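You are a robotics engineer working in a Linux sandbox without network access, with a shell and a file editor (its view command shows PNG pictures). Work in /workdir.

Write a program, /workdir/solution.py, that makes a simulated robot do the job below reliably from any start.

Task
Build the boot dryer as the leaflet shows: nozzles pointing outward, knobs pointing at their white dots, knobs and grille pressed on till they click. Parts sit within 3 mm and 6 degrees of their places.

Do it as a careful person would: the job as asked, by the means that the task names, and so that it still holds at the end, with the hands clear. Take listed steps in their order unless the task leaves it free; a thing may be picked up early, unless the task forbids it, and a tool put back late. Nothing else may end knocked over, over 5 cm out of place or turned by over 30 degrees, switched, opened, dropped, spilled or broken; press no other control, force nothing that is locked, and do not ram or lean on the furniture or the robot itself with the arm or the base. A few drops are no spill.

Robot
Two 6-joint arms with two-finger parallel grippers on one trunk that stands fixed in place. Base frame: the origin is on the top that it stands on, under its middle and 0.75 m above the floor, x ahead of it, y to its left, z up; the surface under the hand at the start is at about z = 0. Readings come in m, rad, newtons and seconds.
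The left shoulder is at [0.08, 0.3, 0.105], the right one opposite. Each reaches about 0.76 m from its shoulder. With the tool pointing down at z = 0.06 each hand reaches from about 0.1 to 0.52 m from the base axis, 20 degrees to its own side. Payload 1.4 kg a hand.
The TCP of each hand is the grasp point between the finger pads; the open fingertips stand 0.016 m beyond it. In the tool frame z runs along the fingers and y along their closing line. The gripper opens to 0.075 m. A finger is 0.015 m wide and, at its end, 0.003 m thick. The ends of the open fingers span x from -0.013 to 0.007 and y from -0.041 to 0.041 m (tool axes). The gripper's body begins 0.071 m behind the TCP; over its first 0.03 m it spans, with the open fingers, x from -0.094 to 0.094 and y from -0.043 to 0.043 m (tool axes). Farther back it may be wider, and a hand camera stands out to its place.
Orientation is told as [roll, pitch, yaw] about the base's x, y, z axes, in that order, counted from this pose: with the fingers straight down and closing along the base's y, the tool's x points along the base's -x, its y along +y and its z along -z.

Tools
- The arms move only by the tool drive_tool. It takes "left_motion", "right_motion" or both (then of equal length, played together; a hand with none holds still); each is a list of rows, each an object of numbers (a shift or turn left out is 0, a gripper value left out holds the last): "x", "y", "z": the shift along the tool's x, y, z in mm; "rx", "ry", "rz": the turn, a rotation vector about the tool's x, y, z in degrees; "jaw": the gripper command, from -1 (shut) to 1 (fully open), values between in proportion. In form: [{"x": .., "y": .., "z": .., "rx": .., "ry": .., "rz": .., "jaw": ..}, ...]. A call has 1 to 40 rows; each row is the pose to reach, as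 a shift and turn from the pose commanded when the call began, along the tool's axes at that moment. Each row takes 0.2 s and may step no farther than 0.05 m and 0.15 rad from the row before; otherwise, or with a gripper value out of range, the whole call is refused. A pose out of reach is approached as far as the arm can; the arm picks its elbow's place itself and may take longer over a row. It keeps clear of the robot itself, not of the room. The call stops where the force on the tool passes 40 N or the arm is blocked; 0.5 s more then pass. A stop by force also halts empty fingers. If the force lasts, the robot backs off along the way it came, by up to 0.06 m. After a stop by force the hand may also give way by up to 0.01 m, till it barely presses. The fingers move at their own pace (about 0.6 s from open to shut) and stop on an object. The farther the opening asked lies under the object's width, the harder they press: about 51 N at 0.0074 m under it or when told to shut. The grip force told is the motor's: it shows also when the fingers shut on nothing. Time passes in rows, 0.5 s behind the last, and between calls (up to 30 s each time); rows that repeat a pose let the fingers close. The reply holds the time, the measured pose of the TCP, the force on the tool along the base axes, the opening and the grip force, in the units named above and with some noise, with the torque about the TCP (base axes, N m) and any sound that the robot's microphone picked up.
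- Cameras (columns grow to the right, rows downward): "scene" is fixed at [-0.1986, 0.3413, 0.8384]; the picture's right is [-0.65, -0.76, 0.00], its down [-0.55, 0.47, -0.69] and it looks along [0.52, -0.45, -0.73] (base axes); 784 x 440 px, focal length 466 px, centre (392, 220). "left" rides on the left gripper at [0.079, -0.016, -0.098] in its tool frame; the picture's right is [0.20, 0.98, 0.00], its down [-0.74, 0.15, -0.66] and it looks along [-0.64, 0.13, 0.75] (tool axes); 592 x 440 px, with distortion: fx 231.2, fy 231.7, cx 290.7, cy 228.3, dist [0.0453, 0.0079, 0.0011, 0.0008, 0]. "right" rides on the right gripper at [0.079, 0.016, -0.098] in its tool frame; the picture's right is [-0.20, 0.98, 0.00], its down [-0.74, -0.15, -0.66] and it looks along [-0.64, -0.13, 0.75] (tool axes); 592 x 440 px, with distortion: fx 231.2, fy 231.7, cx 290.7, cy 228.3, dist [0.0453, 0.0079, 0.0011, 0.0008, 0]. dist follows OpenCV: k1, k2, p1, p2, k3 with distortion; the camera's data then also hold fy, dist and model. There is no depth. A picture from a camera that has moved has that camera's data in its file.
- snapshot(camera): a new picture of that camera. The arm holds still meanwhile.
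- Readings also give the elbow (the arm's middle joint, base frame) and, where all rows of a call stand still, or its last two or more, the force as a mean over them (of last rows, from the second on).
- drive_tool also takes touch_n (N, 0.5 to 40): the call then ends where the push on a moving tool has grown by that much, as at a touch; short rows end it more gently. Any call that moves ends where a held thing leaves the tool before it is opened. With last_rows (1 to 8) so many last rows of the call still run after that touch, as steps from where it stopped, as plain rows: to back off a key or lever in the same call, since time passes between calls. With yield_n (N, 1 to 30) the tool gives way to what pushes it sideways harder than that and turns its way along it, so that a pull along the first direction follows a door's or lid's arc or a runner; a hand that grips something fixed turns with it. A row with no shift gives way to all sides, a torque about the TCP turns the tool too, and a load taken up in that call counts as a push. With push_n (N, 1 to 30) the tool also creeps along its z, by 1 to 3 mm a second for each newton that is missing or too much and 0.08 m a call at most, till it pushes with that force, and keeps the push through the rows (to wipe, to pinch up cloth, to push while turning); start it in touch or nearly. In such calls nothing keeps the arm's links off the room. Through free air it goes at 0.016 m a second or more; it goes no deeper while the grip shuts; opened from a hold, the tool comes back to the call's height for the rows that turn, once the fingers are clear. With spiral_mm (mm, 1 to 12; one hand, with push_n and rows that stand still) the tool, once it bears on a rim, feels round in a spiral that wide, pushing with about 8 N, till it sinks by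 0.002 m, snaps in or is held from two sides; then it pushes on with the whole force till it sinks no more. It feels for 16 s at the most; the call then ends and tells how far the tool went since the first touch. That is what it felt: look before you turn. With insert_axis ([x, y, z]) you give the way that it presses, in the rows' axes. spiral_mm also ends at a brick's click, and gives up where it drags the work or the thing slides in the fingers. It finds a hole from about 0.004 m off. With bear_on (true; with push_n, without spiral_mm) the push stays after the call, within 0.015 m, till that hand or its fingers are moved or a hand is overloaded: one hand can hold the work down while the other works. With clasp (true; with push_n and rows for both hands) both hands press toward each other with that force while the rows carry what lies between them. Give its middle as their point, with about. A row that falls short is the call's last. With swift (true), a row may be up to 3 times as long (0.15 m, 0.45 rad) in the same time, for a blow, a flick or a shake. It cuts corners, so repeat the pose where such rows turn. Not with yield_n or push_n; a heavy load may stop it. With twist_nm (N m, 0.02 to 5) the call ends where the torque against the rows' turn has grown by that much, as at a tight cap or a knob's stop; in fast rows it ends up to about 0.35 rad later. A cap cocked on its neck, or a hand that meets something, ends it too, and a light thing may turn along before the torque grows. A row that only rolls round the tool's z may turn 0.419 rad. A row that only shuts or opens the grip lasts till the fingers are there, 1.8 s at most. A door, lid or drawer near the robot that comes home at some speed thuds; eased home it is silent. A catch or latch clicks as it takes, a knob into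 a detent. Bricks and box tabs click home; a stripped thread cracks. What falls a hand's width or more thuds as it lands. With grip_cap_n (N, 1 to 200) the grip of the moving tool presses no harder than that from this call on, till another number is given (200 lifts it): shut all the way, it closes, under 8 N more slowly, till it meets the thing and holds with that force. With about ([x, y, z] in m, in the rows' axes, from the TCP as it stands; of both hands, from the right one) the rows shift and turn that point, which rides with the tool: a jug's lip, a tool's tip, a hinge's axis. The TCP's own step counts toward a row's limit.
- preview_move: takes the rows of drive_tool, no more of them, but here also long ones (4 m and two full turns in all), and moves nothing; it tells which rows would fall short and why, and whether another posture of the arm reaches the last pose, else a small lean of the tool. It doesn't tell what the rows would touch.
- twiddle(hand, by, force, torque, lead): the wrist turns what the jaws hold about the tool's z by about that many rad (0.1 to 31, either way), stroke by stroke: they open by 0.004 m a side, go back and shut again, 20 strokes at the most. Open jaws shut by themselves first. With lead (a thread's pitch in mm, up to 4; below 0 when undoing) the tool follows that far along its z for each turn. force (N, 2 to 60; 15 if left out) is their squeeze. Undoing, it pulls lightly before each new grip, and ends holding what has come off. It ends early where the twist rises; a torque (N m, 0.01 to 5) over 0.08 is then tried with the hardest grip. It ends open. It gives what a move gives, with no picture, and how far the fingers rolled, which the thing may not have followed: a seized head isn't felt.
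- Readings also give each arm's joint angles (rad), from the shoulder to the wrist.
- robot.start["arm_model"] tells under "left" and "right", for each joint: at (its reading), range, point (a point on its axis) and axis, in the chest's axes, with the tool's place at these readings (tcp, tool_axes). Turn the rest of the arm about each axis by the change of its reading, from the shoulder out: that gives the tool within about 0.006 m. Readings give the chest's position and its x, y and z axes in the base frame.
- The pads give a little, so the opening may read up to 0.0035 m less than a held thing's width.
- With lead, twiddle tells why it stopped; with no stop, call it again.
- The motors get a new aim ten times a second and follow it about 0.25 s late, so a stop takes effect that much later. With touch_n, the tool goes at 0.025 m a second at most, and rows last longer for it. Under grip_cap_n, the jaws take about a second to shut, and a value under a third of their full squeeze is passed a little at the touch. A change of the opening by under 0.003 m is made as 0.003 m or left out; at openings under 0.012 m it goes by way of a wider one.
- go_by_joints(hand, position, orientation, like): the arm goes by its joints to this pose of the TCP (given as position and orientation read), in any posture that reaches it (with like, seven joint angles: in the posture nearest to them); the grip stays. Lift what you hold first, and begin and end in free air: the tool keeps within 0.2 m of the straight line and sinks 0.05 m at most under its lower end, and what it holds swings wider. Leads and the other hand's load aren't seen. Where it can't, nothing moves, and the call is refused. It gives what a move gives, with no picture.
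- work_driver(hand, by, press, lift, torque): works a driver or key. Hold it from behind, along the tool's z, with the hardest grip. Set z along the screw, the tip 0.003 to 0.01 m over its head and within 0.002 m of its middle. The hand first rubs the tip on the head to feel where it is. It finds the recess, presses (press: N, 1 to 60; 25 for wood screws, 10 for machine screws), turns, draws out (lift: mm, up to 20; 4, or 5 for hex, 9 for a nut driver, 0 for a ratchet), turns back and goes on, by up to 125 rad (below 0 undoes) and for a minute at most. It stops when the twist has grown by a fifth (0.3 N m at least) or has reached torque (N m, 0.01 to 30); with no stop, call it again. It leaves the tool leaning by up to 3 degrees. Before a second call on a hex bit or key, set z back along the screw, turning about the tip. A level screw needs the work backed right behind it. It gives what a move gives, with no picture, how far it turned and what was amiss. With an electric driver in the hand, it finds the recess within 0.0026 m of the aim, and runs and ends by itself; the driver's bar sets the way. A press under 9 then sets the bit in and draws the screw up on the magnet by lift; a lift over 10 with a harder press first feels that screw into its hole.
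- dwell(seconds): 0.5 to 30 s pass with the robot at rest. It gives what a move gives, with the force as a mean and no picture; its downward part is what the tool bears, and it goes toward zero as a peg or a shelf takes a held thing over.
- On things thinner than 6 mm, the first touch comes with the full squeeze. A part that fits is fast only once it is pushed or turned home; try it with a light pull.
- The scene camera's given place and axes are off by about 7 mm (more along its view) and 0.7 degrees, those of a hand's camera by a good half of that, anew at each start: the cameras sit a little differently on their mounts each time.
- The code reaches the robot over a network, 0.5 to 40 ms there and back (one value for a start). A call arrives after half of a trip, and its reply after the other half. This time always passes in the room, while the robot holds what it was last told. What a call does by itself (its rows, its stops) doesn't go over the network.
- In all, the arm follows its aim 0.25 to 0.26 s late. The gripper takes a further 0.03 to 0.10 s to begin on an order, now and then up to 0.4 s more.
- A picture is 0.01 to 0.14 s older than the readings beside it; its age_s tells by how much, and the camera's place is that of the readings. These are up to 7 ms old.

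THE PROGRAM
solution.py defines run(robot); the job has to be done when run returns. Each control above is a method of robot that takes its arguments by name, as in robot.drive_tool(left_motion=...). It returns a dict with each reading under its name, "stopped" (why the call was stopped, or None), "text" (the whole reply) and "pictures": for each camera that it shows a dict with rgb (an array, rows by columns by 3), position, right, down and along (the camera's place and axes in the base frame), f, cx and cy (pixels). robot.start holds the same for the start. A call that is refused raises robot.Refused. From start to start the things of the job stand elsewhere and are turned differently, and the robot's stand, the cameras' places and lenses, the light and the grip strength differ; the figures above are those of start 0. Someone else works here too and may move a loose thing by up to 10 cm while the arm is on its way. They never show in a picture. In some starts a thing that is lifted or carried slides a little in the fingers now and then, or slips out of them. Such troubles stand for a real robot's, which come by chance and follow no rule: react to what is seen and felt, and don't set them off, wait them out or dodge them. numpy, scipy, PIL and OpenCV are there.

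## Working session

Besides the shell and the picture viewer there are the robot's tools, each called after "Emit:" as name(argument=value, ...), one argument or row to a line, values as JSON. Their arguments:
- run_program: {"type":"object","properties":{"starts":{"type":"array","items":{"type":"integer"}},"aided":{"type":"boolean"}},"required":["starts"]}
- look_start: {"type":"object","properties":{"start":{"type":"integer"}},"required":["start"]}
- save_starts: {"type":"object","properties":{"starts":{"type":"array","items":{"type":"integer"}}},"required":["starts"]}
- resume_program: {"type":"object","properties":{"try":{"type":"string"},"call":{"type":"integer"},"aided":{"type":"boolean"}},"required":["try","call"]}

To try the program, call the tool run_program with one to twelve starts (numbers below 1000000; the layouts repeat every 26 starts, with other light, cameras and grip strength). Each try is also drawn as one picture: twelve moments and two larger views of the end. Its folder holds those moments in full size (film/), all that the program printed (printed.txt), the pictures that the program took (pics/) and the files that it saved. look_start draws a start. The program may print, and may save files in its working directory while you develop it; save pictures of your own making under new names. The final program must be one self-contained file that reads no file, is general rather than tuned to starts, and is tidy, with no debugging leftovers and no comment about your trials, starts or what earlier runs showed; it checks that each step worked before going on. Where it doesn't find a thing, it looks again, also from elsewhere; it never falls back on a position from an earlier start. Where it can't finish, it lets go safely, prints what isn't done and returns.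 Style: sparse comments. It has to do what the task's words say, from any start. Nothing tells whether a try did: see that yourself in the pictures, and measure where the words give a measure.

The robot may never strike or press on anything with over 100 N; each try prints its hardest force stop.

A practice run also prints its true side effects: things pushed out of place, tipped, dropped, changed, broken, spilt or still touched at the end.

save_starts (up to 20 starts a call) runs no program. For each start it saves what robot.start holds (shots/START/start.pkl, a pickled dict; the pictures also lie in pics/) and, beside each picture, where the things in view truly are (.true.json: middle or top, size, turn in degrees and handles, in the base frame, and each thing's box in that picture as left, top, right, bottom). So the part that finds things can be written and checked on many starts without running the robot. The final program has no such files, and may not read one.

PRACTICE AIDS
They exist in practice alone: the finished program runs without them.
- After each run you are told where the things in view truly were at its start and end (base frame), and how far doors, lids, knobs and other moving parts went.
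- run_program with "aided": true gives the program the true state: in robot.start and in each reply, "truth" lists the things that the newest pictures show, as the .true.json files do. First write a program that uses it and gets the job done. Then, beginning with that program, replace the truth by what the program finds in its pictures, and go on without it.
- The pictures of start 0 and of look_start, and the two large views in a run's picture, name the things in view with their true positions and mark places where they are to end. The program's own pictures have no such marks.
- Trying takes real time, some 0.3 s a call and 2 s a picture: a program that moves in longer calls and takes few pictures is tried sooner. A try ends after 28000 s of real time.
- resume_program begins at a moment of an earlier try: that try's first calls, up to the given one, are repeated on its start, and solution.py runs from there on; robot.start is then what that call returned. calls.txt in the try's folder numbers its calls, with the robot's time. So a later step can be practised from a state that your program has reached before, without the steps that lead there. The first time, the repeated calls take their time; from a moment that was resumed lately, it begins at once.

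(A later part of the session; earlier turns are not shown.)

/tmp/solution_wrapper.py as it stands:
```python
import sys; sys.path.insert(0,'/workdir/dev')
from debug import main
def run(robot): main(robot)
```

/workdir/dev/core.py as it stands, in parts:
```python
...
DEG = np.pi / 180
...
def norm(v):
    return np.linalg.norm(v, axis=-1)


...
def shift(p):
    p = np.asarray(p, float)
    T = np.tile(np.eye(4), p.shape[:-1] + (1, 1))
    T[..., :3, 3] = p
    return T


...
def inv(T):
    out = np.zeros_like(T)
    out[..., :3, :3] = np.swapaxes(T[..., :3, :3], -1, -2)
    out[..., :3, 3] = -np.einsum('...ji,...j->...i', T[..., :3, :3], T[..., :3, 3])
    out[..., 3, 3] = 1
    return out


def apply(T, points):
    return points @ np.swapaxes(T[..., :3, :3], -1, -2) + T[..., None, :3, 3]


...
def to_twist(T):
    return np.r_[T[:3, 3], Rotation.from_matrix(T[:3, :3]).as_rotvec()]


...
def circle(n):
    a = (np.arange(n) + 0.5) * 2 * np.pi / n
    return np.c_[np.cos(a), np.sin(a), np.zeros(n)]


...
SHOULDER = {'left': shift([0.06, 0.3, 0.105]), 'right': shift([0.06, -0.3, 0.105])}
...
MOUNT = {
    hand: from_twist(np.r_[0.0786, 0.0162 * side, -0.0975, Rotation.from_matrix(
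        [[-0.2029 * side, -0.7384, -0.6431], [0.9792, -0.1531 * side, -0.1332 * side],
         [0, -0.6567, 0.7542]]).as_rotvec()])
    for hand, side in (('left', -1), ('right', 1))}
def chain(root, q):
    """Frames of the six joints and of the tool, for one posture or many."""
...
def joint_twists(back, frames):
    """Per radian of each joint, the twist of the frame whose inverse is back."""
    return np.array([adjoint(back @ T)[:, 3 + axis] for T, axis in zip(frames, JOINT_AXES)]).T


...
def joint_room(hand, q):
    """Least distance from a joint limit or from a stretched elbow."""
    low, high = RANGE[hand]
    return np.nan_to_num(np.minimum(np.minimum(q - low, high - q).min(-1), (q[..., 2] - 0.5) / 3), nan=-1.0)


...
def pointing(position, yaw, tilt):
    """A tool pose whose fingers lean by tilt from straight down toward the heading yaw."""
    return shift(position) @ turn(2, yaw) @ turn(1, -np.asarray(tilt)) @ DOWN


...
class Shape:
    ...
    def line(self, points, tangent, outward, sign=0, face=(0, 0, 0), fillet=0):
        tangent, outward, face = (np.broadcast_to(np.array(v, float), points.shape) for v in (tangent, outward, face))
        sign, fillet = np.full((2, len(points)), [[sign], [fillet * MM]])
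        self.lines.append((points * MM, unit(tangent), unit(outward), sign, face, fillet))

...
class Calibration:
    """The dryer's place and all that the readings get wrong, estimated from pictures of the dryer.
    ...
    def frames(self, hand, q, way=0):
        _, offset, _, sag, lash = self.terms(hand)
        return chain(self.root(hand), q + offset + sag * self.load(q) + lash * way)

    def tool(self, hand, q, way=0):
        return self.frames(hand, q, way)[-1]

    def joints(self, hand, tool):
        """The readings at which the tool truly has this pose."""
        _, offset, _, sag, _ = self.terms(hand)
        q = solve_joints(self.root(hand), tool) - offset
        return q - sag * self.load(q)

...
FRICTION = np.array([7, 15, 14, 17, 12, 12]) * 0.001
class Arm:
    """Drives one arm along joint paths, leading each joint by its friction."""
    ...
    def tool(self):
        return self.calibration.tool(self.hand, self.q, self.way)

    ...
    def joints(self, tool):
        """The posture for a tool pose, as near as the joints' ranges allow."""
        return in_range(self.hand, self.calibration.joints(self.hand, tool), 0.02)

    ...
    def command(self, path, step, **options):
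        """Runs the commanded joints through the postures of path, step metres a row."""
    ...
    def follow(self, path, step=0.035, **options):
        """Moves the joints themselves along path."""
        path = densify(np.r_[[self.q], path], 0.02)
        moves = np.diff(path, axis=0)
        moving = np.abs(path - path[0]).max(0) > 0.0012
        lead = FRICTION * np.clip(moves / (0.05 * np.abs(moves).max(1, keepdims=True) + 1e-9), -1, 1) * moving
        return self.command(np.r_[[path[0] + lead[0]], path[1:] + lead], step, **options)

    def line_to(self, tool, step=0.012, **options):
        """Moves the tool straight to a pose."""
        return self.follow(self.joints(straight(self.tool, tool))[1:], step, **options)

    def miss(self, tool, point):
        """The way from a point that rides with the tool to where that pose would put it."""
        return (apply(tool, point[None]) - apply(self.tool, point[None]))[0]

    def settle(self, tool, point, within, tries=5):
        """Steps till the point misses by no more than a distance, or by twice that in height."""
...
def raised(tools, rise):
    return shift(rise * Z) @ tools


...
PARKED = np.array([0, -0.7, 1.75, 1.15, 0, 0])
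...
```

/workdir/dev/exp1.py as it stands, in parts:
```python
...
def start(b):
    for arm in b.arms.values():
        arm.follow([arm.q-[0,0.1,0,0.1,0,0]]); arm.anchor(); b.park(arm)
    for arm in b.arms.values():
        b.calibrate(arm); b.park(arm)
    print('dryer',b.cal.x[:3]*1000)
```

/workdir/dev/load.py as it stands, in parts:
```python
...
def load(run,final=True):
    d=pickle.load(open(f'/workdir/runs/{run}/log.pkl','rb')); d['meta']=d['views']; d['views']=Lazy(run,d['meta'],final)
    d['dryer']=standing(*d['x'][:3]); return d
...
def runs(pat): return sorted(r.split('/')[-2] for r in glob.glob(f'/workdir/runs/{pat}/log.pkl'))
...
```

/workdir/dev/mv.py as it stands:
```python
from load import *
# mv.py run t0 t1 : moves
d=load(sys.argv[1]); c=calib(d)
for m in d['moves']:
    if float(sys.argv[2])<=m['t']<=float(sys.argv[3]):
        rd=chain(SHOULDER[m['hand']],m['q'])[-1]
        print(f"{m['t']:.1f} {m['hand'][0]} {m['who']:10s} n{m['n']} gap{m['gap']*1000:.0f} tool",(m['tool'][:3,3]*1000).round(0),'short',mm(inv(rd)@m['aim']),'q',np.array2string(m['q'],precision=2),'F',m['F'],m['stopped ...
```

```bash
cd /workdir/dev; cp /tmp/solution_wrapper.py ../solution.py; cat > t70.py <<'EOF'
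from load import *
np.set_printoptions(precision=1)
L=pickle.load(open('/workdir/runs/029_start1/exp.pkl','rb'))
q0=L[0][2]
def J(j): return np.array([j[0],j[1],j[3],j[4],j[5],j[6]])
for e in L[:13]: print(e[0],round(e[1],2),(e[2]-q0)*1000,None if e[3] is None else (J(e[3])-J(L[0][3]))*1000,e[5],e[6])
im=np.full((800,1500,3),255,'u1')
R=[e for e in L[13:13+156]]
for j in range(6):
    ox,oy=(j%3)*500+250,(j//3)*400+200
    cv2.line(im,(ox-240,oy),(ox+240,oy),(200,200,200)); cv2.line(im,(ox,oy-190),(ox,oy+190),(200,200,200))
    P=np.array([(ox+(e[4][j]-q0[j])*6500,oy-(e[2][j]-q0[j])*6500) for e in R]).astype(int)
    cv2.polylines(im,[P],False,(0,0,255))
    for e,p in zip(R,P): cv2.circle(im,tuple(map(int,p)),2,(255,0,0) if e[0]=='dwell' else (0,0,255),-1)
cv2.imwrite('/workdir/v/a.png',im)
EOF
python3 t70.py
```

```text
dwell 7.9 [0. 0. 0. 0. 0. 0.] [0. 0. 0. 0. 0. 0.] [0.2976, -0.1998, 0.169] [-0.005, -0.197, 0.201]
dwell 8.9 [ 0.2 -1.8  1.7 -1.9  0.4  0.2] [ 0.  0. -2.  0.  0.  0.] [0.2976, -0.1998, 0.169] [-0.005, -0.199, 0.201]
dwell 9.9 [ 0.4 -1.2  0.8 -1.5  0.5  0.4] [ 0.  0. -2.  0.  0.  0.] [0.2977, -0.1997, 0.1691] [-0.005, -0.199, 0.201]
dwell 10.9 [ 0.8 -1.   0.2 -1.1  0.5  0.7] [ 0.  0. -2.  0.  0.  0.] [0.2977, -0.1996, 0.1692] [-0.005, -0.199, 0.201]
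dwell 11.9 [ 0.6 -0.6 -0.6 -0.7  0.5  0.6] [ 0.  0. -2.  0.  0.  0.] [0.2978, -0.1996, 0.1693] [-0.005, -0.199, 0.201]
dwell 12.9 [ 1.  -0.5 -0.7 -0.7  0.6  0.9] [ 0.  0. -4.  0.  0.  0.] [0.2978, -0.1995, 0.1693] [-0.005, -0.199, 0.201]
dwell 14.0 [ 0.8 -0.1 -1.5 -0.3  0.5  0.8] [ 2.  0. -4.  0.  0.  0.] [0.2979, -0.1995, 0.1694] [-0.005, -0.199, 0.201]
dwell 15.0 [ 0.9  0.8 -2.3 -0.4  0.6  0.8] [ 2.  0. -4.  0.  0.  0.] [0.2981, -0.1994, 0.1694] [-0.005, -0.199, 0.201]
dwell 16.0 [ 0.8  1.1 -2.7 -0.4  0.5  0.7] [ 2.  2. -4.  0.  0.  0.] [0.2982, -0.1994, 0.1694] [-0.005, -0.199, 0.201]
dwell 17.0 [ 1.4 -0.5 -1.5 -1.9  1.   1.2] [ 2.  2. -4.  0.  0.  0.] [0.2982, -0.1993, 0.1695] [-0.005, -0.201, 0.201]
cam 0 [-2.8 -4.2  1.9 -1.2 -1.3 -2.5] None None None
cam 0 [-2.8 -4.2  1.9 -1.2 -1.3 -2.5] None None None
cam 0 [-2.8 -4.2  1.9 -1.2 -1.3 -2.5] None None None
```

View /workdir/v/a.png

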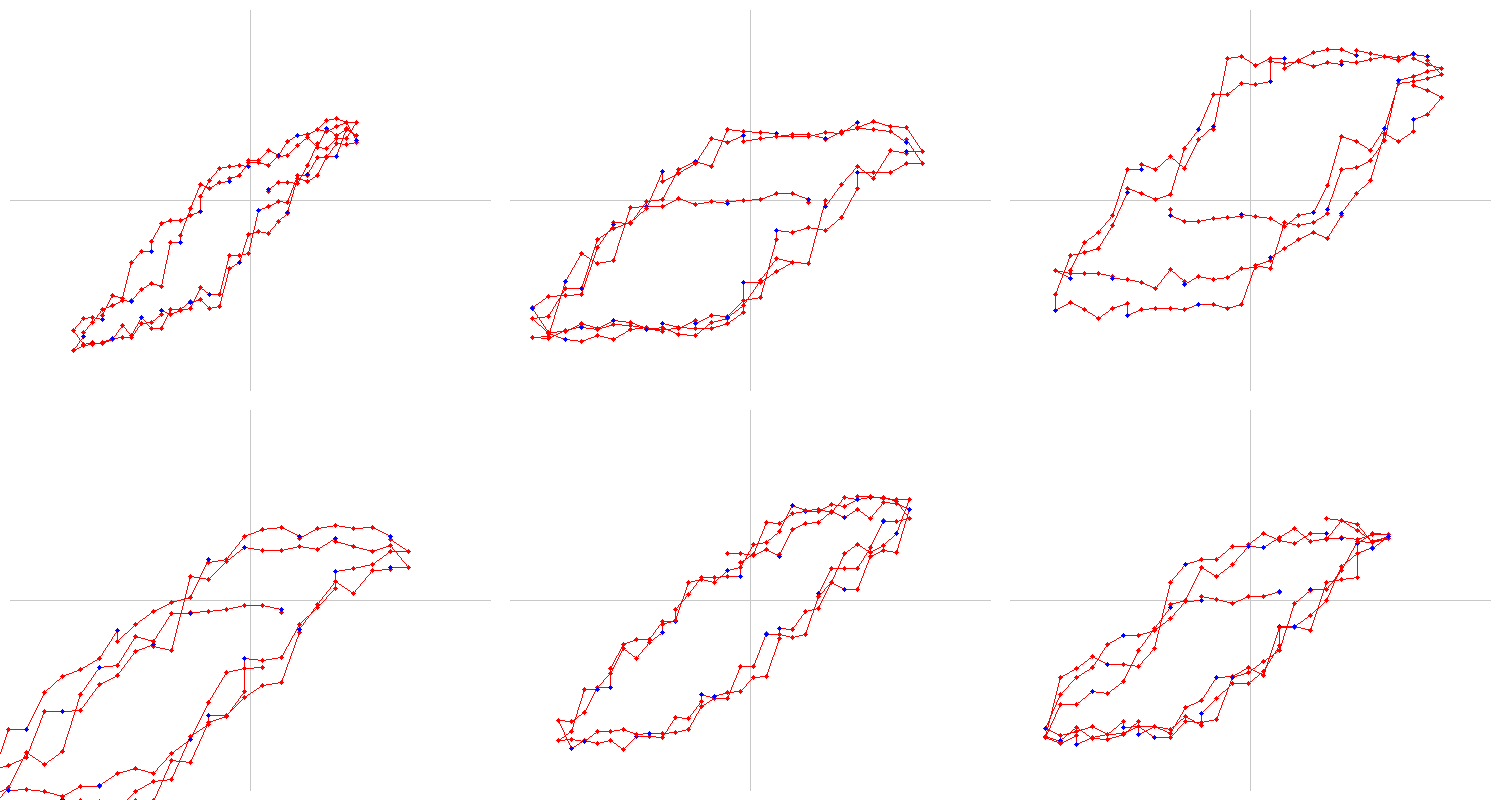

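```bash
cd /workdir/dev; cat > t71.py <<'EOF'
from load import *
np.set_printoptions(precision=2)
for r in runs(sys.argv[1]):
    d=load(r)
    for hand in SHOULDER:
        M=[m for m in d['moves'] if m['hand']==hand]; ts=np.array([m['t'] for m in M]); E=[];W=[];tt=[]
        for v in d['meta']:
            if v['camera']==hand:
                k=np.argmin(np.abs(ts-v['t']))
                if abs(ts[k]-v['t'])<1e-6:
                    T=chain(SHOULDER[hand],M[k]['q'])[-1]; C=v['read']@inv(MOUNT[hand])
                    E.append(to_twist(inv(T)@C)*1000); W.append((C-T)[:3,3]*1000); tt.append(v['t'])
        E=np.array(E); W=np.array(W); print(r[9:],hand[0],len(E),'tool',E.mean(0),'sd',E.std(0),'world',W.mean(0),W.std(0))
EOF
python3 t71.py '028_*'
```

```text
108 l 60 tool [-0.25  0.   -0.02  0.87 -0.6   1.75] sd [0.5  0.56 0.26 0.95 0.95 0.56] world [0.67 0.29 0.01] [0.28 0.25 0.16]
108 r 79 tool [ 0.34 -0.24 -0.19  0.62 -0.06  1.57] sd [0.92 0.85 0.44 1.26 1.03 0.75] world [-0.91 -1.01  0.09] [0.19 0.22 0.19]
110 l 65 tool [ 0.39  0.37 -0.04 -0.35  0.22 -1.36] sd [0.38 0.39 0.29 0.81 0.58 0.61] world [-0.19  0.74 -0.15] [0.16 0.18 0.14]
110 r 51 tool [-0.21 -0.31 -0.14 -0.46  0.2  -1.39] sd [0.82 0.77 0.23 0.74 0.55 0.5 ] world [ 0.56 -1.01  0.06] [0.24 0.23 0.16]
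118 l 64 tool [ 0.35  0.35 -0.19 -0.14  0.52 -0.67] sd [0.49 0.4  0.32 0.93 0.86 0.61] world [ 0.02  0.82 -0.11] [0.17 0.19 0.19]
118 r 70 tool [ 0.1  -0.52 -0.09 -0.19  0.66 -0.35] sd [0.7  0.61 0.42 0.9  0.8  0.74] world [-0.2  -1.09  0.03] [0.18 0.19 0.19]
120 l 60 tool [-0.1  -0.46  0.24 -0.84  0.38 -0.57] sd [0.47 0.31 0.29 0.82 0.72 0.72] world [-0.2  -0.72 -0.13] [0.19 0.18 0.18]
120 r 122 tool [-0.13  0.91 -0.12 -0.58 -0.22 -0.91] sd [1.03 0.84 0.48 0.84 0.83 0.7 ] world [-0.06  1.65  0.04] [0.26 0.22 0.18]
123 l 86 tool [-0.22 -0.01  0.01 -0.48 -0.18 -0.22] sd [0.49 0.58 0.18 0.91 0.99 0.65] world [ 0.73 -0.17  0.03] [0.2  0.2  0.16]
123 r 59 tool [ 0.79  0.34 -0.44 -0.44 -0.49 -0.38] sd [0.56 0.67 0.36 0.95 0.8  0.58] world [-1.28  0.25  0.14] [0.23 0.2  0.14]
124 l 57 tool [-0.14 -0.2   0.13 -0.87 -0.52 -1.09] sd [0.46 0.57 0.24 1.3  1.1  0.93] world [ 0.35 -0.65 -0.02] [0.23 0.2  0.19]
124 r 123 tool [ 0.09  0.8  -0.12 -0.24 -0.44 -1.47] sd [0.86 0.94 0.34 0.96 1.13 0.62] world [-0.81  1.25  0.13] [0.26 0.24 0.19]
125 l 51 tool [-0.14 -0.37  0.23 -0.37 -0.24  0.16] sd [0.51 0.66 0.29 0.88 1.15 0.67] world [ 0.2  -0.88 -0.1 ] [0.25 0.23 0.22]
125 r 73 tool [ 0.4   0.94 -0.19  0.18 -0.46 -0.22] sd [0.81 0.85 0.53 1.   0.79 0.8 ] world [-0.71  1.45  0.06] [0.2  0.22 0.19]
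126 l 51 tool [ 0.34  0.41 -0.23 -0.55 -0.45 -0.9 ] sd [0.44 0.44 0.28 0.81 0.66 0.63] world [-0.11  0.84  0.06] [0.16 0.18 0.17]
126 r 86 tool [ 0.03 -0.52 -0.31 -0.02 -0.11 -1.1 ] sd [0.79 0.68 0.42 0.69 0.72 0.6 ] world [ 0.24 -1.18  0.12] [0.23 0.23 0.19]
128 l 67 tool [-0.16 -0.37  0.05  0.57 -0.7  -0.25] sd [0.54 0.57 0.17 1.27 1.15 0.83] world [ 0.29 -0.74  0.02] [0.21 0.3  0.2 ]
128 r 104 tool [-1.55  0.28  2.2   0.94 -0.56 -0.8 ] sd [0.56 0.65 0.42 1.18 1.29 0.65] world [ 0.79  0.88 -1.66] [1.11 1.48 0.78]
129 l 57 tool [ 0.49 -0.32 -0.21  0.23  0.52  0.19] sd [0.34 0.61 0.3  0.93 0.76 0.6 ] world [-0.9   0.22 -0.06] [0.17 0.22 0.18]
129 r 86 tool [-0.33  0.13 -0.04  0.14  0.53  0.23] sd [0.68 0.79 0.35 0.72 0.81 0.68] world [1.11 0.01 0.07] [0.2  0.23 0.16]
```

```bash
cd /workdir/dev; cat > t72.py <<'EOF'
from load import *
np.set_printoptions(precision=1)
L=pickle.load(open('/workdir/runs/029_start1/exp.pkl','rb'))[13+156-1:]
im=np.full((700,1500,3),255,'u1'); E=[]
for a,b,c in zip(L[0::2],L[1::2],L[2::2]):
    E.append((chain(SHOULDER['right'],c[2])[-1]-chain(SHOULDER['right'],b[2])[-1])[:3,3]*1000)
    for j in range(6):
        ox,oy=(j%3)*500+250,(j//3)*350+300
        s=np.sign(b[4][j]-a[4][j])
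        if s==0: continue
        la=s*(a[4][j]-a[2][j]); cmd=s*(b[4][j]-a[2][j]); dq=s*(b[2][j]-a[2][j])
        cv2.circle(im,(int(ox-200+cmd*15000),int(oy-dq*15000)),3,(0,0,255) if la>0 else (255,0,0),-1 if s>0 else 1)
for j in range(6):
    ox,oy=(j%3)*500+50,(j//3)*350+300
    cv2.line(im,(ox,oy),(ox+420,oy),(150,150,150)); cv2.line(im,(ox,oy+40),(ox,oy-250),(150,150,150))
    for k in range(0,30,5): cv2.line(im,(ox+k*15,oy-4),(ox+k*15,oy+4),(0,0,0)); cv2.line(im,(ox-4,oy-k*15),(ox+4,oy-k*15),(0,0,0))
    cv2.line(im,(int(ox+FRICTION[j]*.9*15000),oy),(int(ox+FRICTION[j]*.9*15000+150),oy-150),(0,160,0))
print(np.std(E,0),np.abs(E).max(0))
cv2.imwrite('/workdir/v/a.png',im)
EOF
python3 t72.py
```

```text
[0.2 0.1 0.2] [0.9 0.6 1.1]
```

View /workdir/v/a.png

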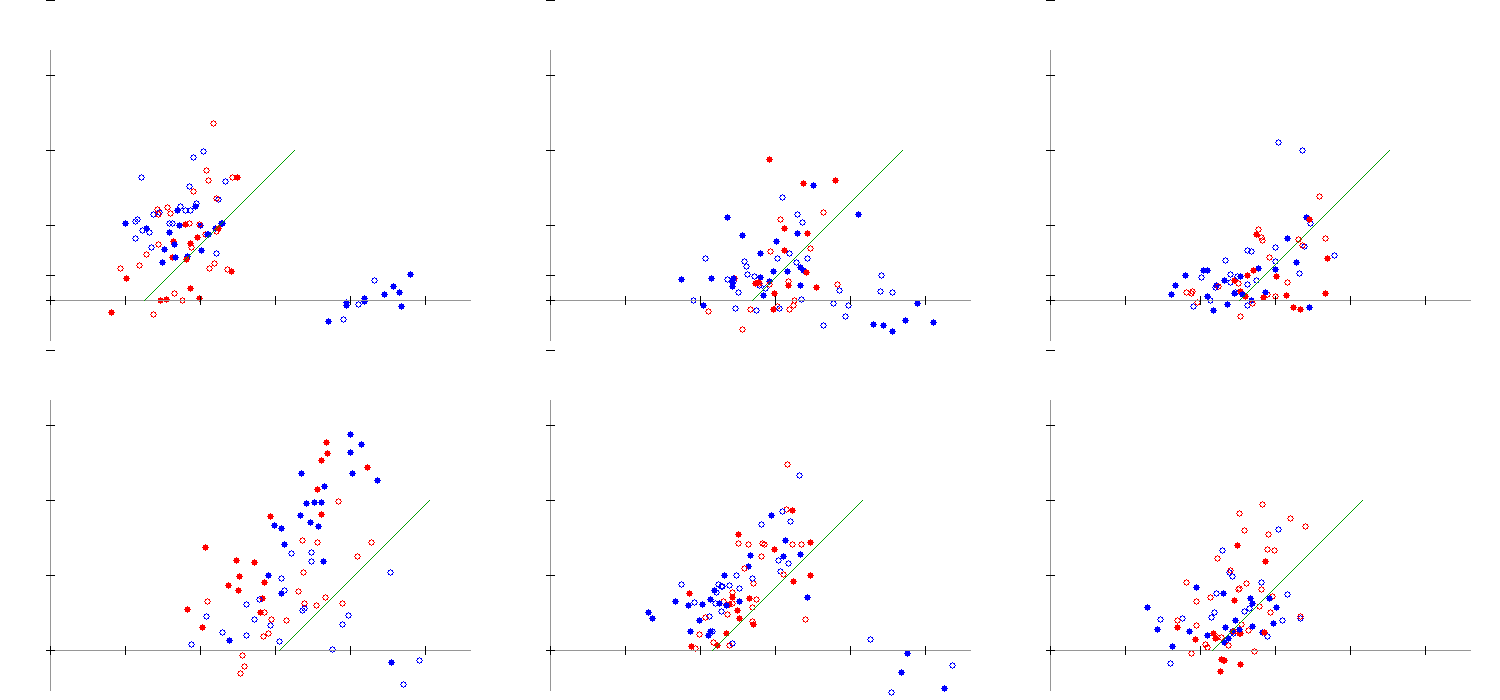

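```bash
cd /workdir; for s in 123 118; do awk '/CARRY filter/{f=1} /CARRY grille/{f=0} f' runs/028_start$s/debug.txt | grep -v 'approach\|review' | cut -c1-140 | tail -22; done;  awk '/CARRY filter/{f=1} /CARRY grille/{f=0} f' runs/028_start124/debug.txt | grep -v 'review\|press\|jam\|spiral' | cut -c1-140 | head -40
```

```text
      settle True [-0.3 -0.1  0.5] [ 0.1 -0.  -0. ]
      settle True [ 0.4  0.1 -1.3] [ 0.  -0.1 -0. ]
    grasp gap -0.9 force 52.4
    held 36 True [ 0.6  0.7  0.2  0.2  0.1 -0.8] 0.7 82
    held 37 True [-1.  -0.3  0.9 -0.2  0.8  0.3] 0.85 82
    sight 37 left True [ 1.2 -0.5 -0.1  0.1 -0.2  0.1] 0.6 251
      settle False [-1.6  1.7 -0.7] [-0.5 -0.4 -0.1]
      settle True [-0.1  0.   0.9] [-0.1 -0.1 -0.1]
      press 8 [0.1 0.  0.2] z 57.2 F [-1.5, 1.4, 11.4] False
!! 246:spiral [ 0  0 -1]
    enter False miss [ -1.9   1.8 -18.2]
!! 246:jam filt
    held 38 True [ 0.9 -0.3 -1.   0.  -1.  -0.4] 0.62 82
    sight 38 left True [-0.6  0.1  0.5  0.   0.3  0.1] 0.55 233
      settle False [ 1.4 -1.5 15.5] [2.  1.4 0.6]
      settle False [ 1.5 -1.3 15.5] [ 1.9  1.1 -0.2]
    enter True miss [ 0.8 -0.6 -1.1]
      press 5 [ 0.2 -0.2 -0.1] z 39.0 F [-1.8, 0.9, 18.6] False
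    home True miss [ 0.1 -0.3 -1. ]
    sight 39 left True [-0.4  0.2  0.2  0.2  0.   0. ] 0.54 285
    measure 39 inspect filter [-0.7  0.7  0.3 -0.1  0.  -0.1] 0.7 65
    inspect filter [ 0.7 -0.7  0.3 -0.  -0.1 -0.1] sound True
    held 37 True [ 0.2 -0.   0.1 -0.1 -0.1 -0. ] 0.88 76
    sight 37 left True [-0.9  0.2  0.2  0.   0.1  0.2] 0.63 250
    held 38 True [ 0.1 -0.2  0.4  0.  -0.  -0. ] 0.88 76
    sight 38 left True [-0.5  0.5  0.   0.1  0.1  0.1] 0.61 260
    held 39 True [ 0.  -0.1  0.2 -0.   0.  -0. ] 0.88 76
    sight 39 left True [-0.6 -0.  -0.1  0.1  0.   0.1] 0.63 253
      settle False [ 1.3 -1.1  0.5] [ 0.4  0.1 -0. ]
      settle False [1.9 1.6 0.4] [ 0.1 -0.   0.4]
      press 8 [-1.5 -0.8 -0.3] z 56.1 F [1.5, -1.1, 12.4] False
!! 251:spiral [-1  0 -2]
    enter False miss [  1.8   6.7 -16.6]
!! 251:jam filt
    held 40 True [-0.6 -0.  -0.3 -0.1 -0.2 -0.4] 0.38 75
    sight 40 left True [-3.3  0.8 -0.3  0.3  0.4 -0. ] 0.57 255
      settle False [ 4.3  0.4 17. ] [1.2 1.8 0.2]
      settle False [ 3.7 -0.  18. ] [1.4 1.4 0.3]
    enter True miss [3.1 0.9 0.7]
      press 5 [-0.1 -0.7  0.1] z 36.8 F [2.9, -0.5, 16.1] False
    home True miss [3.1 1.8 1.2]
    sight 41 left True [-0.2 -1.2 -0.3 -0.2  0.  -0.1] 0.58 327
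    measure 41 inspect filter [-0.4  1.6  0.6 -0.  -0.   7.1] 0.49 59
    inspect filter [-0.4  1.6  0.6 -0.  -0.   7.1] sound True
183s CARRY filter left relay from [370. 132.] to [145.  62.] yaw -7 tilt 0 w 6 score 49 keep 17 wall 174
    measure 37 approach filter [ 1.  -0.2 -0.3  0.   0.   0.2] 0.82 121
    measure 38 approach filter [ 0.5  0.1 -0.5  0.   0.   0.1] 0.84 119
      settle False [-2.4  1.5 -0.9] [-0.4 -0.6 -0.4]
      settle False [0.5 0.1 2.4] [ 0.1  0.  -0. ]
    grasp gap -1.1 force 59.0
    held 39 True [ 0.4  0.4  0.7  0.2 -0.1 -0.3] 0.87 78
    held 40 True [-0.2 -0.1 -0.4 -0.   0.2  0.3] 0.79 78
      settle True [ 0.8 -0.6  0.5] [0.2 0.1 0.1]
    measure 41 put_down filter [-1.2 -0.6  1.   0.   0.   0.2] 0.81 120
226s CARRY filter right place from [144.  61.] to [30.  0.] yaw -90 tilt 0 w 6 score 82 keep 17 wall 212
    measure 43 approach filter [ 2.2 -0.6  0.2 -0.1  0.  -1.4] 0.77 120
    measure 44 approach filter NONE 0.07 120
!! 243:unseen filter in approach #44
!! 243:lose filter in approach
!! 246:replan filter
268s detect: missing [] doubtful 11379 views [46, 47, 48] [('filter', [186.0, 91.0, 0.0], 0)]
268s CARRY filter right place from [186.  91.] to [30.  0.] yaw 90 tilt 0 w 6 score 81 keep 17 wall 244
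    measure 49 approach filter [-1.4  0.9  1.1  0.  -0.  -2.2] 0.8 120
    measure 50 approach filter [ 0.3 -1.3  1.   0.  -0.   1.1] 0.74 118
      settle False [0.3 2.5 1.7] [-0.4  0.   0.1]
      settle True [0.5 0.1 1.6] [ 0.1  0.  -0. ]
    grasp gap -1.1 force 59.5
    held 51 True [-0.4 -0.3 -1.  -0.2 -0.   0.6] 0.78 80
    held 52 True [-0.4  0.2  0.5  0.3  0.3 -0.2] 0.85 81
    sight 52 right True [ 0.2  0.7  2.2  0.1 -0.1 -0. ] 0.68 242
      settle False [ 1.9  1.6 -0.7] [-0.3  0.2 -0. ]
      settle False [-1.7 -1.  -0.6] [ 0.4 -0.3  0.2]
    enter False miss [ -3.9  -2.5 -18. ]
    held 53 True [ 0.1  0.3 -0.2  0.2 -0.1  0.3] 0.85 80
    sight 53 right True [ 0.3 -0.3 -0.  -0.2  0.  -0.2] 0.67 241
      settle False [-2.6 -2.4  3.3] [ 0.4 -0.5 -0. ]
      settle False [-2.8 -2.3  1.7] [ 0.5 -0.5  0. ]
    enter False miss [ -4.   -2.  -17.7]
    held 54 True [ 0.1  0.  -0.1 -0.1 -0.1 -0.1] 0.85 80
    sight 54 right True [ 0.1 -0.3 -0.  -0.2 -0.  -0. ] 0.66 241
    held 55 True [-0.  -0.  -0.  -0.   0.  -0.3] 0.84 80
    sight 55 right True [ 0.   0.   0.3 -0.1 -0.1 -0.1] 0.66 242
    held 56 True [ 0.  -0.  -0.1 -0.  -0.   0.1] 0.85 80
    sight 56 right True [ 0.3 -0.2  0.1 -0.1 -0.  -0. ] 0.66 241
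```

```bash
cd /workdir; for s in 108 118 120 123 126 128 129; do grep -B7 'get round' runs/028_start$s/debug.txt | grep 'CARRY\|settle\|get round\|text' | cut -c1-130; done; grep -h 'inspect \(cedar\|filter\)' runs/02[08]_*/debug.txt | grep sound | awk '{print $2, $(NF-2)}' | sort | tr '\n' ' '
```

```text
268s CARRY heat knob right relay from [ 465. -228.] to [ 166. -209.] yaw -128 tilt 0 w 29 score 31 keep 17 wall 275
      settle True [ 0.6 -0.1 -1.3] [-0.  -0.  -0.1]
      settle False [-0.4 -0.4 -4.5] [ 0.1 -0.4 -0. ]
!! 292:F  not get round the heat knob@g
1199s CARRY shoe nozzle left place from [390. 207.] to [-68. -85.] yaw -90 tilt 24 w 38 score 83 keep 17 wall 1494
      settle False [-0.9  0.2  1.6] [ 0.  -0.  -0.9]
      settle False [ 4.7 -1.2  4. ] [-0.1  0.4  0.2]
!! 1223:F ot get round the shoe nozzle@g
985s CARRY boot nozzle left reseat from [ 406. -179.] to [ 68. -85.] yaw -80 tilt 60 w 38 score 437 keep 17 wall 1182
      settle False [-0.4  1.2  1.9] [ 0.3  0.  -0.2]
      settle False [1.4 1.7 4.9] [0.  0.4 0.1]
!! 1008:F ot get round the boot nozzle@g
480s CARRY grille right place from [414. 155.] to [30.  0.] yaw -40 tilt 36 w 60 score 79 keep 17 wall 522
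      settle True [ 0.3 -0.2 -0.7] [-0.  -0.1  0. ]
      settle False [0.7 4.  2.5] [ 0.3  0.8 -0. ]
!! 504:F did not get round the grille@g
1192s CARRY shoe nozzle left place from [361. 464.] to [-68. -85.] yaw -90 tilt 24 w 38 score 72 keep 17 wall 1547
      settle True [-0.2 -0.2  2. ] [ 0.3  0.1 -0.3]
      settle False [2.9 1.7 2.3] [ 0.5 -0.2 -0.4]
!! 1218:F ot get round the shoe nozzle@g
742s CARRY extension left place from [343. 183.] to [68. 85.] yaw -60 tilt 36 w 38 score 82 keep 17 wall 830
      settle False [ 0.2 -0.8  0.8] [-0.   0.1 -0.2]
      settle False [-3.1  1.4 -3.5] [ 0.2 -0.6 -0.2]
!! 762:F  not get round the extension@g
922s CARRY boot nozzle right place from [209. 235.] to [68. 85.] yaw 90 tilt 42 w 38 score 77 keep 17 wall 1132
      settle False [2.  0.7 2.5] [-0.2  0.4 -0. ]
      settle False [3.5 3.7 5.9] [-0.3  1.  -0. ]
!! 950:F ot get round the boot nozzle@g
1028s CARRY shoe nozzle right place from [436. 135.] to [-68. -85.] yaw -90 tilt 42 w 38 score 80 keep 17 wall 1278
      settle False [-0.4  0.9  2.4] [ 0.2  0.3 -0. ]
      settle False [-1.3 -3.3 -7.2] [-0.4 -0.5  0.3]
!! 1051:F ot get round the shoe nozzle@g
1100s CARRY shoe nozzle right place from [402. 133.] to [-68. -85.] yaw -90 tilt 36 w 38 score 81 keep 17 wall 1351
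      settle False [-0.3  0.2  4.8] [ 0.2  0.4 -0.1]
      settle False [-0.5  2.3  4.2] [0.2 0.5 0.2]
!! 1127:F ot get round the shoe nozzle@g
678s CARRY air tube left place from [443. 290.] to [-68.  85.] yaw -80 tilt 12 w 38 score 85 keep 17 wall 759
      settle False [3.8 1.7 5.5] [0.5 0.8 0.2]
      settle False [4.8 2.1 4.5] [0.6 0.9 0.2]
!! 714:F d not get round the air tube@g
520s CARRY drip cup left place from [180. 257.] to [68. 85.] yaw 30 tilt 0 w 60 score 79 keep 17 wall 571
      settle False [ 1.3  0.4 -0.6] [-0.  -0.3  0.1]
      settle False [ 5.2 -1.5  0.7] [-1.   1.2  0.1]
!! 541:F d not get round the drip cup@g
cedar -0.2] cedar -0.2] cedar -0.3] cedar -0.3] cedar -0.4] cedar -0.5] cedar -0.6] cedar 0.1] cedar 0.2] cedar 0.2] cedar 0.3] cedar 0.5] cedar 0.7] cedar 0.8] cedar ] cedar ] cedar ] filter -0.1] filter -0.1] filter -0.2] filter -0.3] filter -0.4] filter -0.4] filter -0.5] filter -0.6] filter 0.1] filter 0.1] filter 0.1] filter 0.1] filter 0.1] filter 0.2] filter 0.2] filter 0.6] filter 1.8] filter 7.1] filter ] filter ] 
```

```bash
cd /workdir/dev; sed -i 's/np.array2string(m\[.q.\],precision=2)/np.round((solve_joints(SHOULDER[m["hand"]],m["aim"])-m["q"])*1000).astype(int),np.round(m["q"]*1000).astype(int)/' mv.py; for a in "126 1044 1049" "126 943 948" "108 1215 1221" "129 534 539" "126 755 760"; do set -- $a; python3 mv.py 028_start$1 $2 $3 | cut -c1-6,19-200 | sed 's/short \[[^]]*\]//'; echo; done
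```

```text
1045.1  n4 gap64 tool [425. 133.  24.]  q [ -7  10  25 -32 -11  -8] [959 906 988 712 473 577] F [-0.9, -1.3, 0.4] 
1046.0  n2 gap64 tool [428. 132.  18.]  q [ -3 -11   2 -10  -7  12] [ 952  903 1022  669  468  578] F [2.1, 2.7, 0.4] 
1046.9  n2 gap64 tool [427. 132.  18.]  q [  3  13 -27  22  10   8] [ 958  905 1015  684  473  584] F [-2.0, -3.2, 0.0] 
1047.8  n2 gap64 tool [428. 137.  30.]  q [  5  13  -3  11   9 -10] [962 905 975 704 475 580] F [-1.5, -3.4, 0.1] 

943.9  n4 gap64 tool [209. 223.  24.]  q [  1  17 -16 -21   6  11] [1244  667 1435  318 -219 -302] F [-0.7, -3.7, -0.5] 
944.8  n2 gap64 tool [209. 228.  26.]  q [  6  24 -21  -9 -10   9] [1246  667 1436  297 -223 -301] F [-0.9, -3.4, 0.8] 
945.8  n2 gap64 tool [207. 228.  24.]  q [  1  25 -19  20 -12 -12] [1250  674 1430  304 -223 -301] F [-0.3, -3.3, 0.4] 
947.0  n3 gap64 tool [205. 222.  17.]  q [ -6  22   1  16 -12 -11] [1245  676 1443  315 -225 -304] F [-0.2, 0.9, 0.7] 

1216.6  n8 gap64 tool [381. 208.  24.]  q [ -1  22  -7 -12  -2  15] [-287  126 2111  519 -103 -298] F [-0.7, 0.3, 1.0] 
1217.5  n2 gap64 tool [380. 208.  17.]  q [  2  13 -28 -15  -2  17] [-290  148 2109  518 -103 -297] F [-2.7, 1.0, -0.5] 
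1218.6  n3 gap64 tool [388. 206.  24.]  q [  0 -21 -20 -16  -2  17] [-288  145 2086  517 -103 -294] F [0.4, 0.2, -0.9] 
1219.9  n3 gap64 tool [382. 208.  21.]  q [  0 -15  -8  -9 -11  16] [-288  132 2114  508 -103 -293] F [2.0, -1.1, 0.3] 

535.4  n5 gap74 tool [177. 258.  21.]  q [  9   0  15 -18  13   8] [-118 -403 2568  973   28 -629] F [0.1, -0.2, 1.7] 
536.3  n2 gap74 tool [177. 257.  20.]  q [ 15 -20  17 -20  13 -10] [-120 -406 2574  965   28 -634] F [1.6, -0.8, 0.5] 
537.2  n2 gap74 tool [179. 257.  21.]  q [ 18 -17  18 -19  11  -3] [-120 -418 2575  961   31 -640] F [1.0, 0.5, 0.7] 
538.1  n2 gap74 tool [173. 259.  20.]  q [ 9  0 17  0 -7  5] [-111 -403 2577  978   25 -628] F [0.4, -1.2, 1.4] 

756.2  n4 gap64 tool [339. 185.  40.]  q [ -1  11  17 -23   6   7] [-484 -164 2384  359 -278 -405] F [-0.7, -0.9, 0.3] 
757.1  n2 gap64 tool [340. 184.  38.]  q [ -7   9  15 -19   6 -11] [-488 -160 2392  339 -278 -408] F [0.7, -0.1, 0.9] 
758.0  n2 gap64 tool [340. 184.  38.]  q [ -9 -13 -13  13   6 -11] [-490 -162 2391  346 -278 -409] F [0.7, 0.0, -2.2] 
758.9  n2 gap64 tool [343. 181.  42.]  q [ -9 -13  -3 -15   7 -10] [-492 -163 2380  344 -279 -410] F [-0.5, 0.4, -1.6] 
```

```bash
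cd /workdir; cat > solution.py <<'EOF'
import sys; sys.path.insert(0,'/workdir/dev')
import core
from core import *
import pickle
OLD=np.array([7,15,14,17,12,12])*0.001; NEW=np.array([5.5,12.5,14,12.5,11,11])*0.001
SUB=np.array(list(itertools.product((0,1),repeat=6))[1:],bool)
SLIP=np.array([2,3,4,3,2,2])*0.001
def settleB(self,tool,point,within,tries,relax):
    F=core.FRICTION; scale=np.array([within,within,2.5*within,0.012,0.012,0.012])
    for k in range(tries):
        here=self.tool; p=apply(here,point[None])[0]
        error=np.r_[self.miss(tool,point),Rotation.from_matrix(tool[:3,:3]@here[:3,:3].T).as_rotvec()]/scale
        if norm(error[:2])<1+0.2*k and np.abs(error[2:]).max()<1+0.2*k: return k
        J=joint_twists(shift(-p),self.calibration.frames(self.hand,self.q)[:-1])/scale[:,None]
        steps=np.array([np.linalg.lstsq(J*s,error,rcond=None)[0] for s in SUB])
        cost=norm(steps@J.T-error)**2+SUB@(norm(J.T)*SLIP)**2
        step,moving=steps[cost.argmin()],SUB[cost.argmin()]; way=np.sign(step)
        lead=np.where(moving,way*np.clip(way*self.lead,0.85*F,1.4*F),self.lead.clip(-relax*F,relax*F))
        self.command([self.q+step*moving+lead],0.015)
    return tries
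def settleC(self,tool,point,within,tries):
    F=core.FRICTION
    for k in range(tries):
        askew=norm(to_twist(inv(tool)@self.tool)[3:])
        if norm(self.miss(tool,point)*[1,1,0.4])<within*(1+0.2*k) and askew<DEG: return k
        error=self.joints(tool)-self.joints(self.tool); way=np.sign(error)*(np.abs(error)>0.0015)
        lead=np.where(way!=0,way*np.clip(way*self.lead,0.85*F,1.4*F),self.lead.clip(-0.7*F,0.7*F))
        self.command([self.q+error*np.abs(way)+lead],0.015)
    return tries
def run(robot):
    rng=np.random.default_rng(int(abs(robot.start['left_position'][0]*1e5))); L=[]
    for hand,side in (('right',-1),):
        arm=Arm(robot,hand,Calibration())
        other=Arm(robot,'left',arm.calibration); other.follow([other.q-[0,0.25,0,0,0,0]]); other.follow([PARKED])
        arm.follow([arm.q-[0,0.25,0,0,0,0]]); arm.follow([PARKED])
        for trial in range(14):
            while 1:
                T=pointing(np.array([rng.uniform(.2,.38),rng.uniform(-.2,.05),0.17]),rng.uniform(-.3,.9),rng.uniform(-6,42)*DEG); q=arm.joints(T)
                if joint_room(hand,q)>0.1: break
            foot=(inv(T)@np.r_[T[:3,3]-rng.uniform(0.01,0.04)*Z,1])[:3]
            for v in rng.permutation(['A','B','Bk','C','D']):
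                core.FRICTION=OLD if v=='A' else NEW
                arm.follow([arm.joints(shift(rng.normal(0,0.01,3)*[1,1,0])@raised(T,0.03))]); arm.line_to(raised(T,0.01)); t0=arm.reply['t']
                arm.line_to(raised(T,0.005 if v=='A' else 0.003),0.006); m0=arm.miss(T,foot)
                if v=='A': arm.settle(raised(T,0.004),foot,0.0008,2); k=arm.settle(raised(T,0.0025),foot,0.0005,4)
                elif v=='C': k=settleC(arm,raised(T,0.0025),foot,0.0005,9)
                elif v=='D': k=0
                else: k=settleB(arm,raised(T,0.0025),foot,0.0005,9,0.5 if v=='B' else 1.0)
                m1=arm.miss(T,foot); t1=arm.reply['t']; a1=norm(to_twist(inv(T)@arm.tool)[3:])
                arm.line_to(raised(T,-0.0015),0.003); m2=arm.miss(T,foot)
                L.append((v,m0,m1,m2,t1-t0,a1))
        arm.follow([PARKED])
    pickle.dump(L,open('exp.pkl','wb'))
EOF
cat > dev/t73.py <<'EOF'
from load import *
np.set_printoptions(precision=2)
L=sum((pickle.load(open(f,'rb')) for f in glob.glob(f'/workdir/runs/{sys.argv[1]}/exp.pkl')),[])
for v in sorted(set(e[0] for e in L)):
    E=[e for e in L if e[0]==v]; out=f'{v:3s} {len(E)} t {np.mean([e[4] for e in E]):.1f} ang {np.mean([e[5] for e in E])/DEG:.2f}'
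    for k in (1,2,3):
        m=np.array([e[k] for e in E])*1000; r=norm(m[:,:2]); out+=f' | xy {np.percentile(r,[50,90,100])} z {m[:,2].mean():.1f}±{m[:,2].std():.1f}'
    print(out)
EOF
```

```text
(no output)
```

Emit:
run_program(
  starts=[1,120],
)

```text
start 1: the program crashed; ended at 539 s after 453 calls; force stops 0; side effects: none; picture: runs/030_start1/film.png
truly, at the start (base frame, m): boot dryer base middle [0.334, -0.008, 0.042], turned -90.0 degrees; cedar scent block middle [0.075, -0.157, 0.023], turned -24.0 degrees; drip cup middle [0.163, 0.492, 0.007], turned -160.0 degrees; long air tube middle [0.205, 0.376, 0.048], turned 133.0 degrees; shoe nozzle middle [0.401, 0.206, 0.04], turned -50.0 degrees; drip cup middle [0.52, -0.288, 0.007], turned 162.0 degrees; long air tube middle [0.115, -0.4, 0.048], turned 87.0 degrees; shoe nozzle middle [0.333, -0.247, 0.04], turned 6.0 degrees; drip cup middle [0.026, 0.157, 0.007], turned 143.0 degrees; long air tube middle [0.53, 0.368, 0.048], turned -32.0 degrees; short extension tube middle [0.362, 0.404, 0.036], turned -73.0 degrees; boot nozzle middle [0.444, 0.342, 0.048], turned 144.0 degrees; drip cup middle [0.404, -0.522, 0.007], turned -23.0 degrees; long air tube middle [0.458, -0.37, 0.048], turned -91.0 degrees; short extension tube middle [0.38, -0.344, 0.036], turned 168.0 degrees; boot nozzle middle [0.314, -0.377, 0.048], turned -93.0 degrees
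truly, at the end (base frame, m): boot dryer base middle [0.334, -0.008, 0.042], turned -90.0 degrees; cedar scent block middle [0.075, -0.157, 0.023], turned -24.0 degrees; drip cup middle [0.163, 0.492, 0.007], turned -160.0 degrees; long air tube middle [0.205, 0.376, 0.048], turned 133.0 degrees; shoe nozzle middle [0.401, 0.206, 0.04], turned -50.0 degrees; drip cup middle [0.52, -0.288, 0.007], turned 162.0 degrees; long air tube middle [0.115, -0.4, 0.048], turned 87.0 degrees; shoe nozzle middle [0.333, -0.247, 0.04], turned 6.0 degrees; drip cup middle [0.026, 0.157, 0.007], turned 143.0 degrees; long air tube middle [0.53, 0.368, 0.048], turned -32.0 degrees; short extension tube middle [0.362, 0.404, 0.036], turned -73.0 degrees; boot nozzle middle [0.444, 0.342, 0.048], turned 144.0 degrees; drip cup middle [0.404, -0.522, 0.007], turned -23.0 degrees; long air tube middle [0.458, -0.37, 0.048], turned -91.0 degrees; short extension tube middle [0.38, -0.344, 0.036], turned 168.0 degrees; dryer intake grille middle [0.244, 0.196, 0.011], turned -91.0 degrees
Traceback (most recent call last):
  File "solution.py", line 43, in run
    arm.follow([arm.joints(shift(rng.normal(0,0.01,3)*[1,1,0])@raised(T,0.03))]); arm.line_to(raised(T,0.01)); t0=arm.reply['t']
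    ~~~~~~~~~~^^^^^^^^^^^^^^^^^^^^^^^^^^^^^^^^^^^^^^^^^^^^^^^^^^^^^^^^^^^^^^^^^^
  File "/workdir/dev/core.py", line 927, in follow
    path = densify(np.r_[[self.q], path], 0.02)
  File "/workdir/dev/core.py", line 987, in densify
    raise Failed('a pose is out of reach')
core.Failed: a pose is out of reach

start 120: the program crashed; ended at 315 s after 266 calls; force stops 0; side effects: none; picture: runs/030_start120/film.png
truly, at the start (base frame, m): boot dryer base middle [0.341, -0.088, 0.042], turned -81.0 degrees; dryer air filter middle [0.013, 0.124, 0.014], turned 104.0 degrees; cedar scent block middle [0.379, -0.599, 0.023], turned 148.0 degrees; drip cup middle [0.109, 0.024, 0.007], turned -93.0 degrees; long air tube middle [0.554, 0.193, 0.048], turned -32.0 degrees; shoe nozzle middle [0.259, 0.186, 0.04], turned 124.0 degrees; drip cup middle [0.426, -0.51, 0.007], turned 69.0 degrees; long air tube middle [0.447, -0.345, 0.048], turned -100.0 degrees; shoe nozzle middle [0.308, -0.352, 0.04], turned 129.0 degrees; drip cup middle [0.158, 0.216, 0.007], turned 30.0 degrees; long air tube middle [0.411, 0.237, 0.048], turned -169.0 degrees; short extension tube middle [0.335, 0.35, 0.036], turned 35.0 degrees; boot nozzle middle [0.412, 0.384, 0.048], turned -5.0 degrees; long air tube middle [0.337, -0.476, 0.048], turned 102.0 degrees; short extension tube middle [0.609, -0.331, 0.036], turned -150.0 degrees; dryer intake grille middle [0.417, 0.154, 0.011], turned -148.0 degrees
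truly, at the end (base frame, m): boot dryer base middle [0.341, -0.088, 0.042], turned -81.0 degrees; dryer air filter middle [0.013, 0.124, 0.014], turned 104.0 degrees; drip cup middle [0.109, 0.024, 0.007], turned -93.0 degrees; long air tube middle [0.554, 0.193, 0.048], turned -32.0 degrees; drip cup middle [0.426, -0.51, 0.007], turned 69.0 degrees; long air tube middle [0.447, -0.345, 0.048], turned -100.0 degrees; shoe nozzle middle [0.308, -0.352, 0.04], turned 129.0 degrees; long air tube middle [0.411, 0.237, 0.048], turned -169.0 degrees; short extension tube middle [0.335, 0.35, 0.036], turned 35.0 degrees; boot nozzle middle [0.412, 0.384, 0.048], turned -5.0 degrees; drip cup middle [0.164, -0.409, 0.007], turned 16.0 degrees; long air tube middle [0.337, -0.476, 0.048], turned 102.0 degrees; short extension tube middle [0.609, -0.331, 0.036], turned -150.0 degrees; dryer intake grille middle [0.417, 0.154, 0.011], turned -148.0 degrees; dryer timer knob middle [0.163, -0.262, 0.009], turned -34.0 degrees; dryer heat knob middle [0.423, -0.277, 0.009], turned 70.0 degrees
Traceback (most recent call last):
  File "solution.py", line 43, in run
    arm.follow([arm.joints(shift(rng.normal(0,0.01,3)*[1,1,0])@raised(T,0.03))]); arm.line_to(raised(T,0.01)); t0=arm.reply['t']
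    ~~~~~~~~~~^^^^^^^^^^^^^^^^^^^^^^^^^^^^^^^^^^^^^^^^^^^^^^^^^^^^^^^^^^^^^^^^^^
  File "/workdir/dev/core.py", line 927, in follow
    path = densify(np.r_[[self.q], path], 0.02)
  File "/workdir/dev/core.py", line 987, in densify
    raise Failed('a pose is out of reach')
core.Failed: a pose is out of reach
```

```bash
cd /workdir/dev; python3 t73.py '030_*'
```

```text
(no output)
```

```bash
cd /workdir; sed -i 's/if joint_room(hand,q)>0.1: break/if joint_room(hand,q)>0.1 and joint_room(hand,arm.joints(raised(T,0.05)+shift(0.03*X)-np.eye(4)))>0.1: break/; s/^        arm.follow(\[PARKED\])$/            pickle.dump(L,open("exp.pkl","wb"))\n        arm.follow([PARKED])/' solution.py; tail -8 solution.py
```

```text
                elif v=='D': k=0
                else: k=settleB(arm,raised(T,0.0025),foot,0.0005,9,0.5 if v=='B' else 1.0)
                m1=arm.miss(T,foot); t1=arm.reply['t']; a1=norm(to_twist(inv(T)@arm.tool)[3:])
                arm.line_to(raised(T,-0.0015),0.003); m2=arm.miss(T,foot)
                L.append((v,m0,m1,m2,t1-t0,a1))
            pickle.dump(L,open("exp.pkl","wb"))
        arm.follow([PARKED])
    pickle.dump(L,open('exp.pkl','wb'))
```

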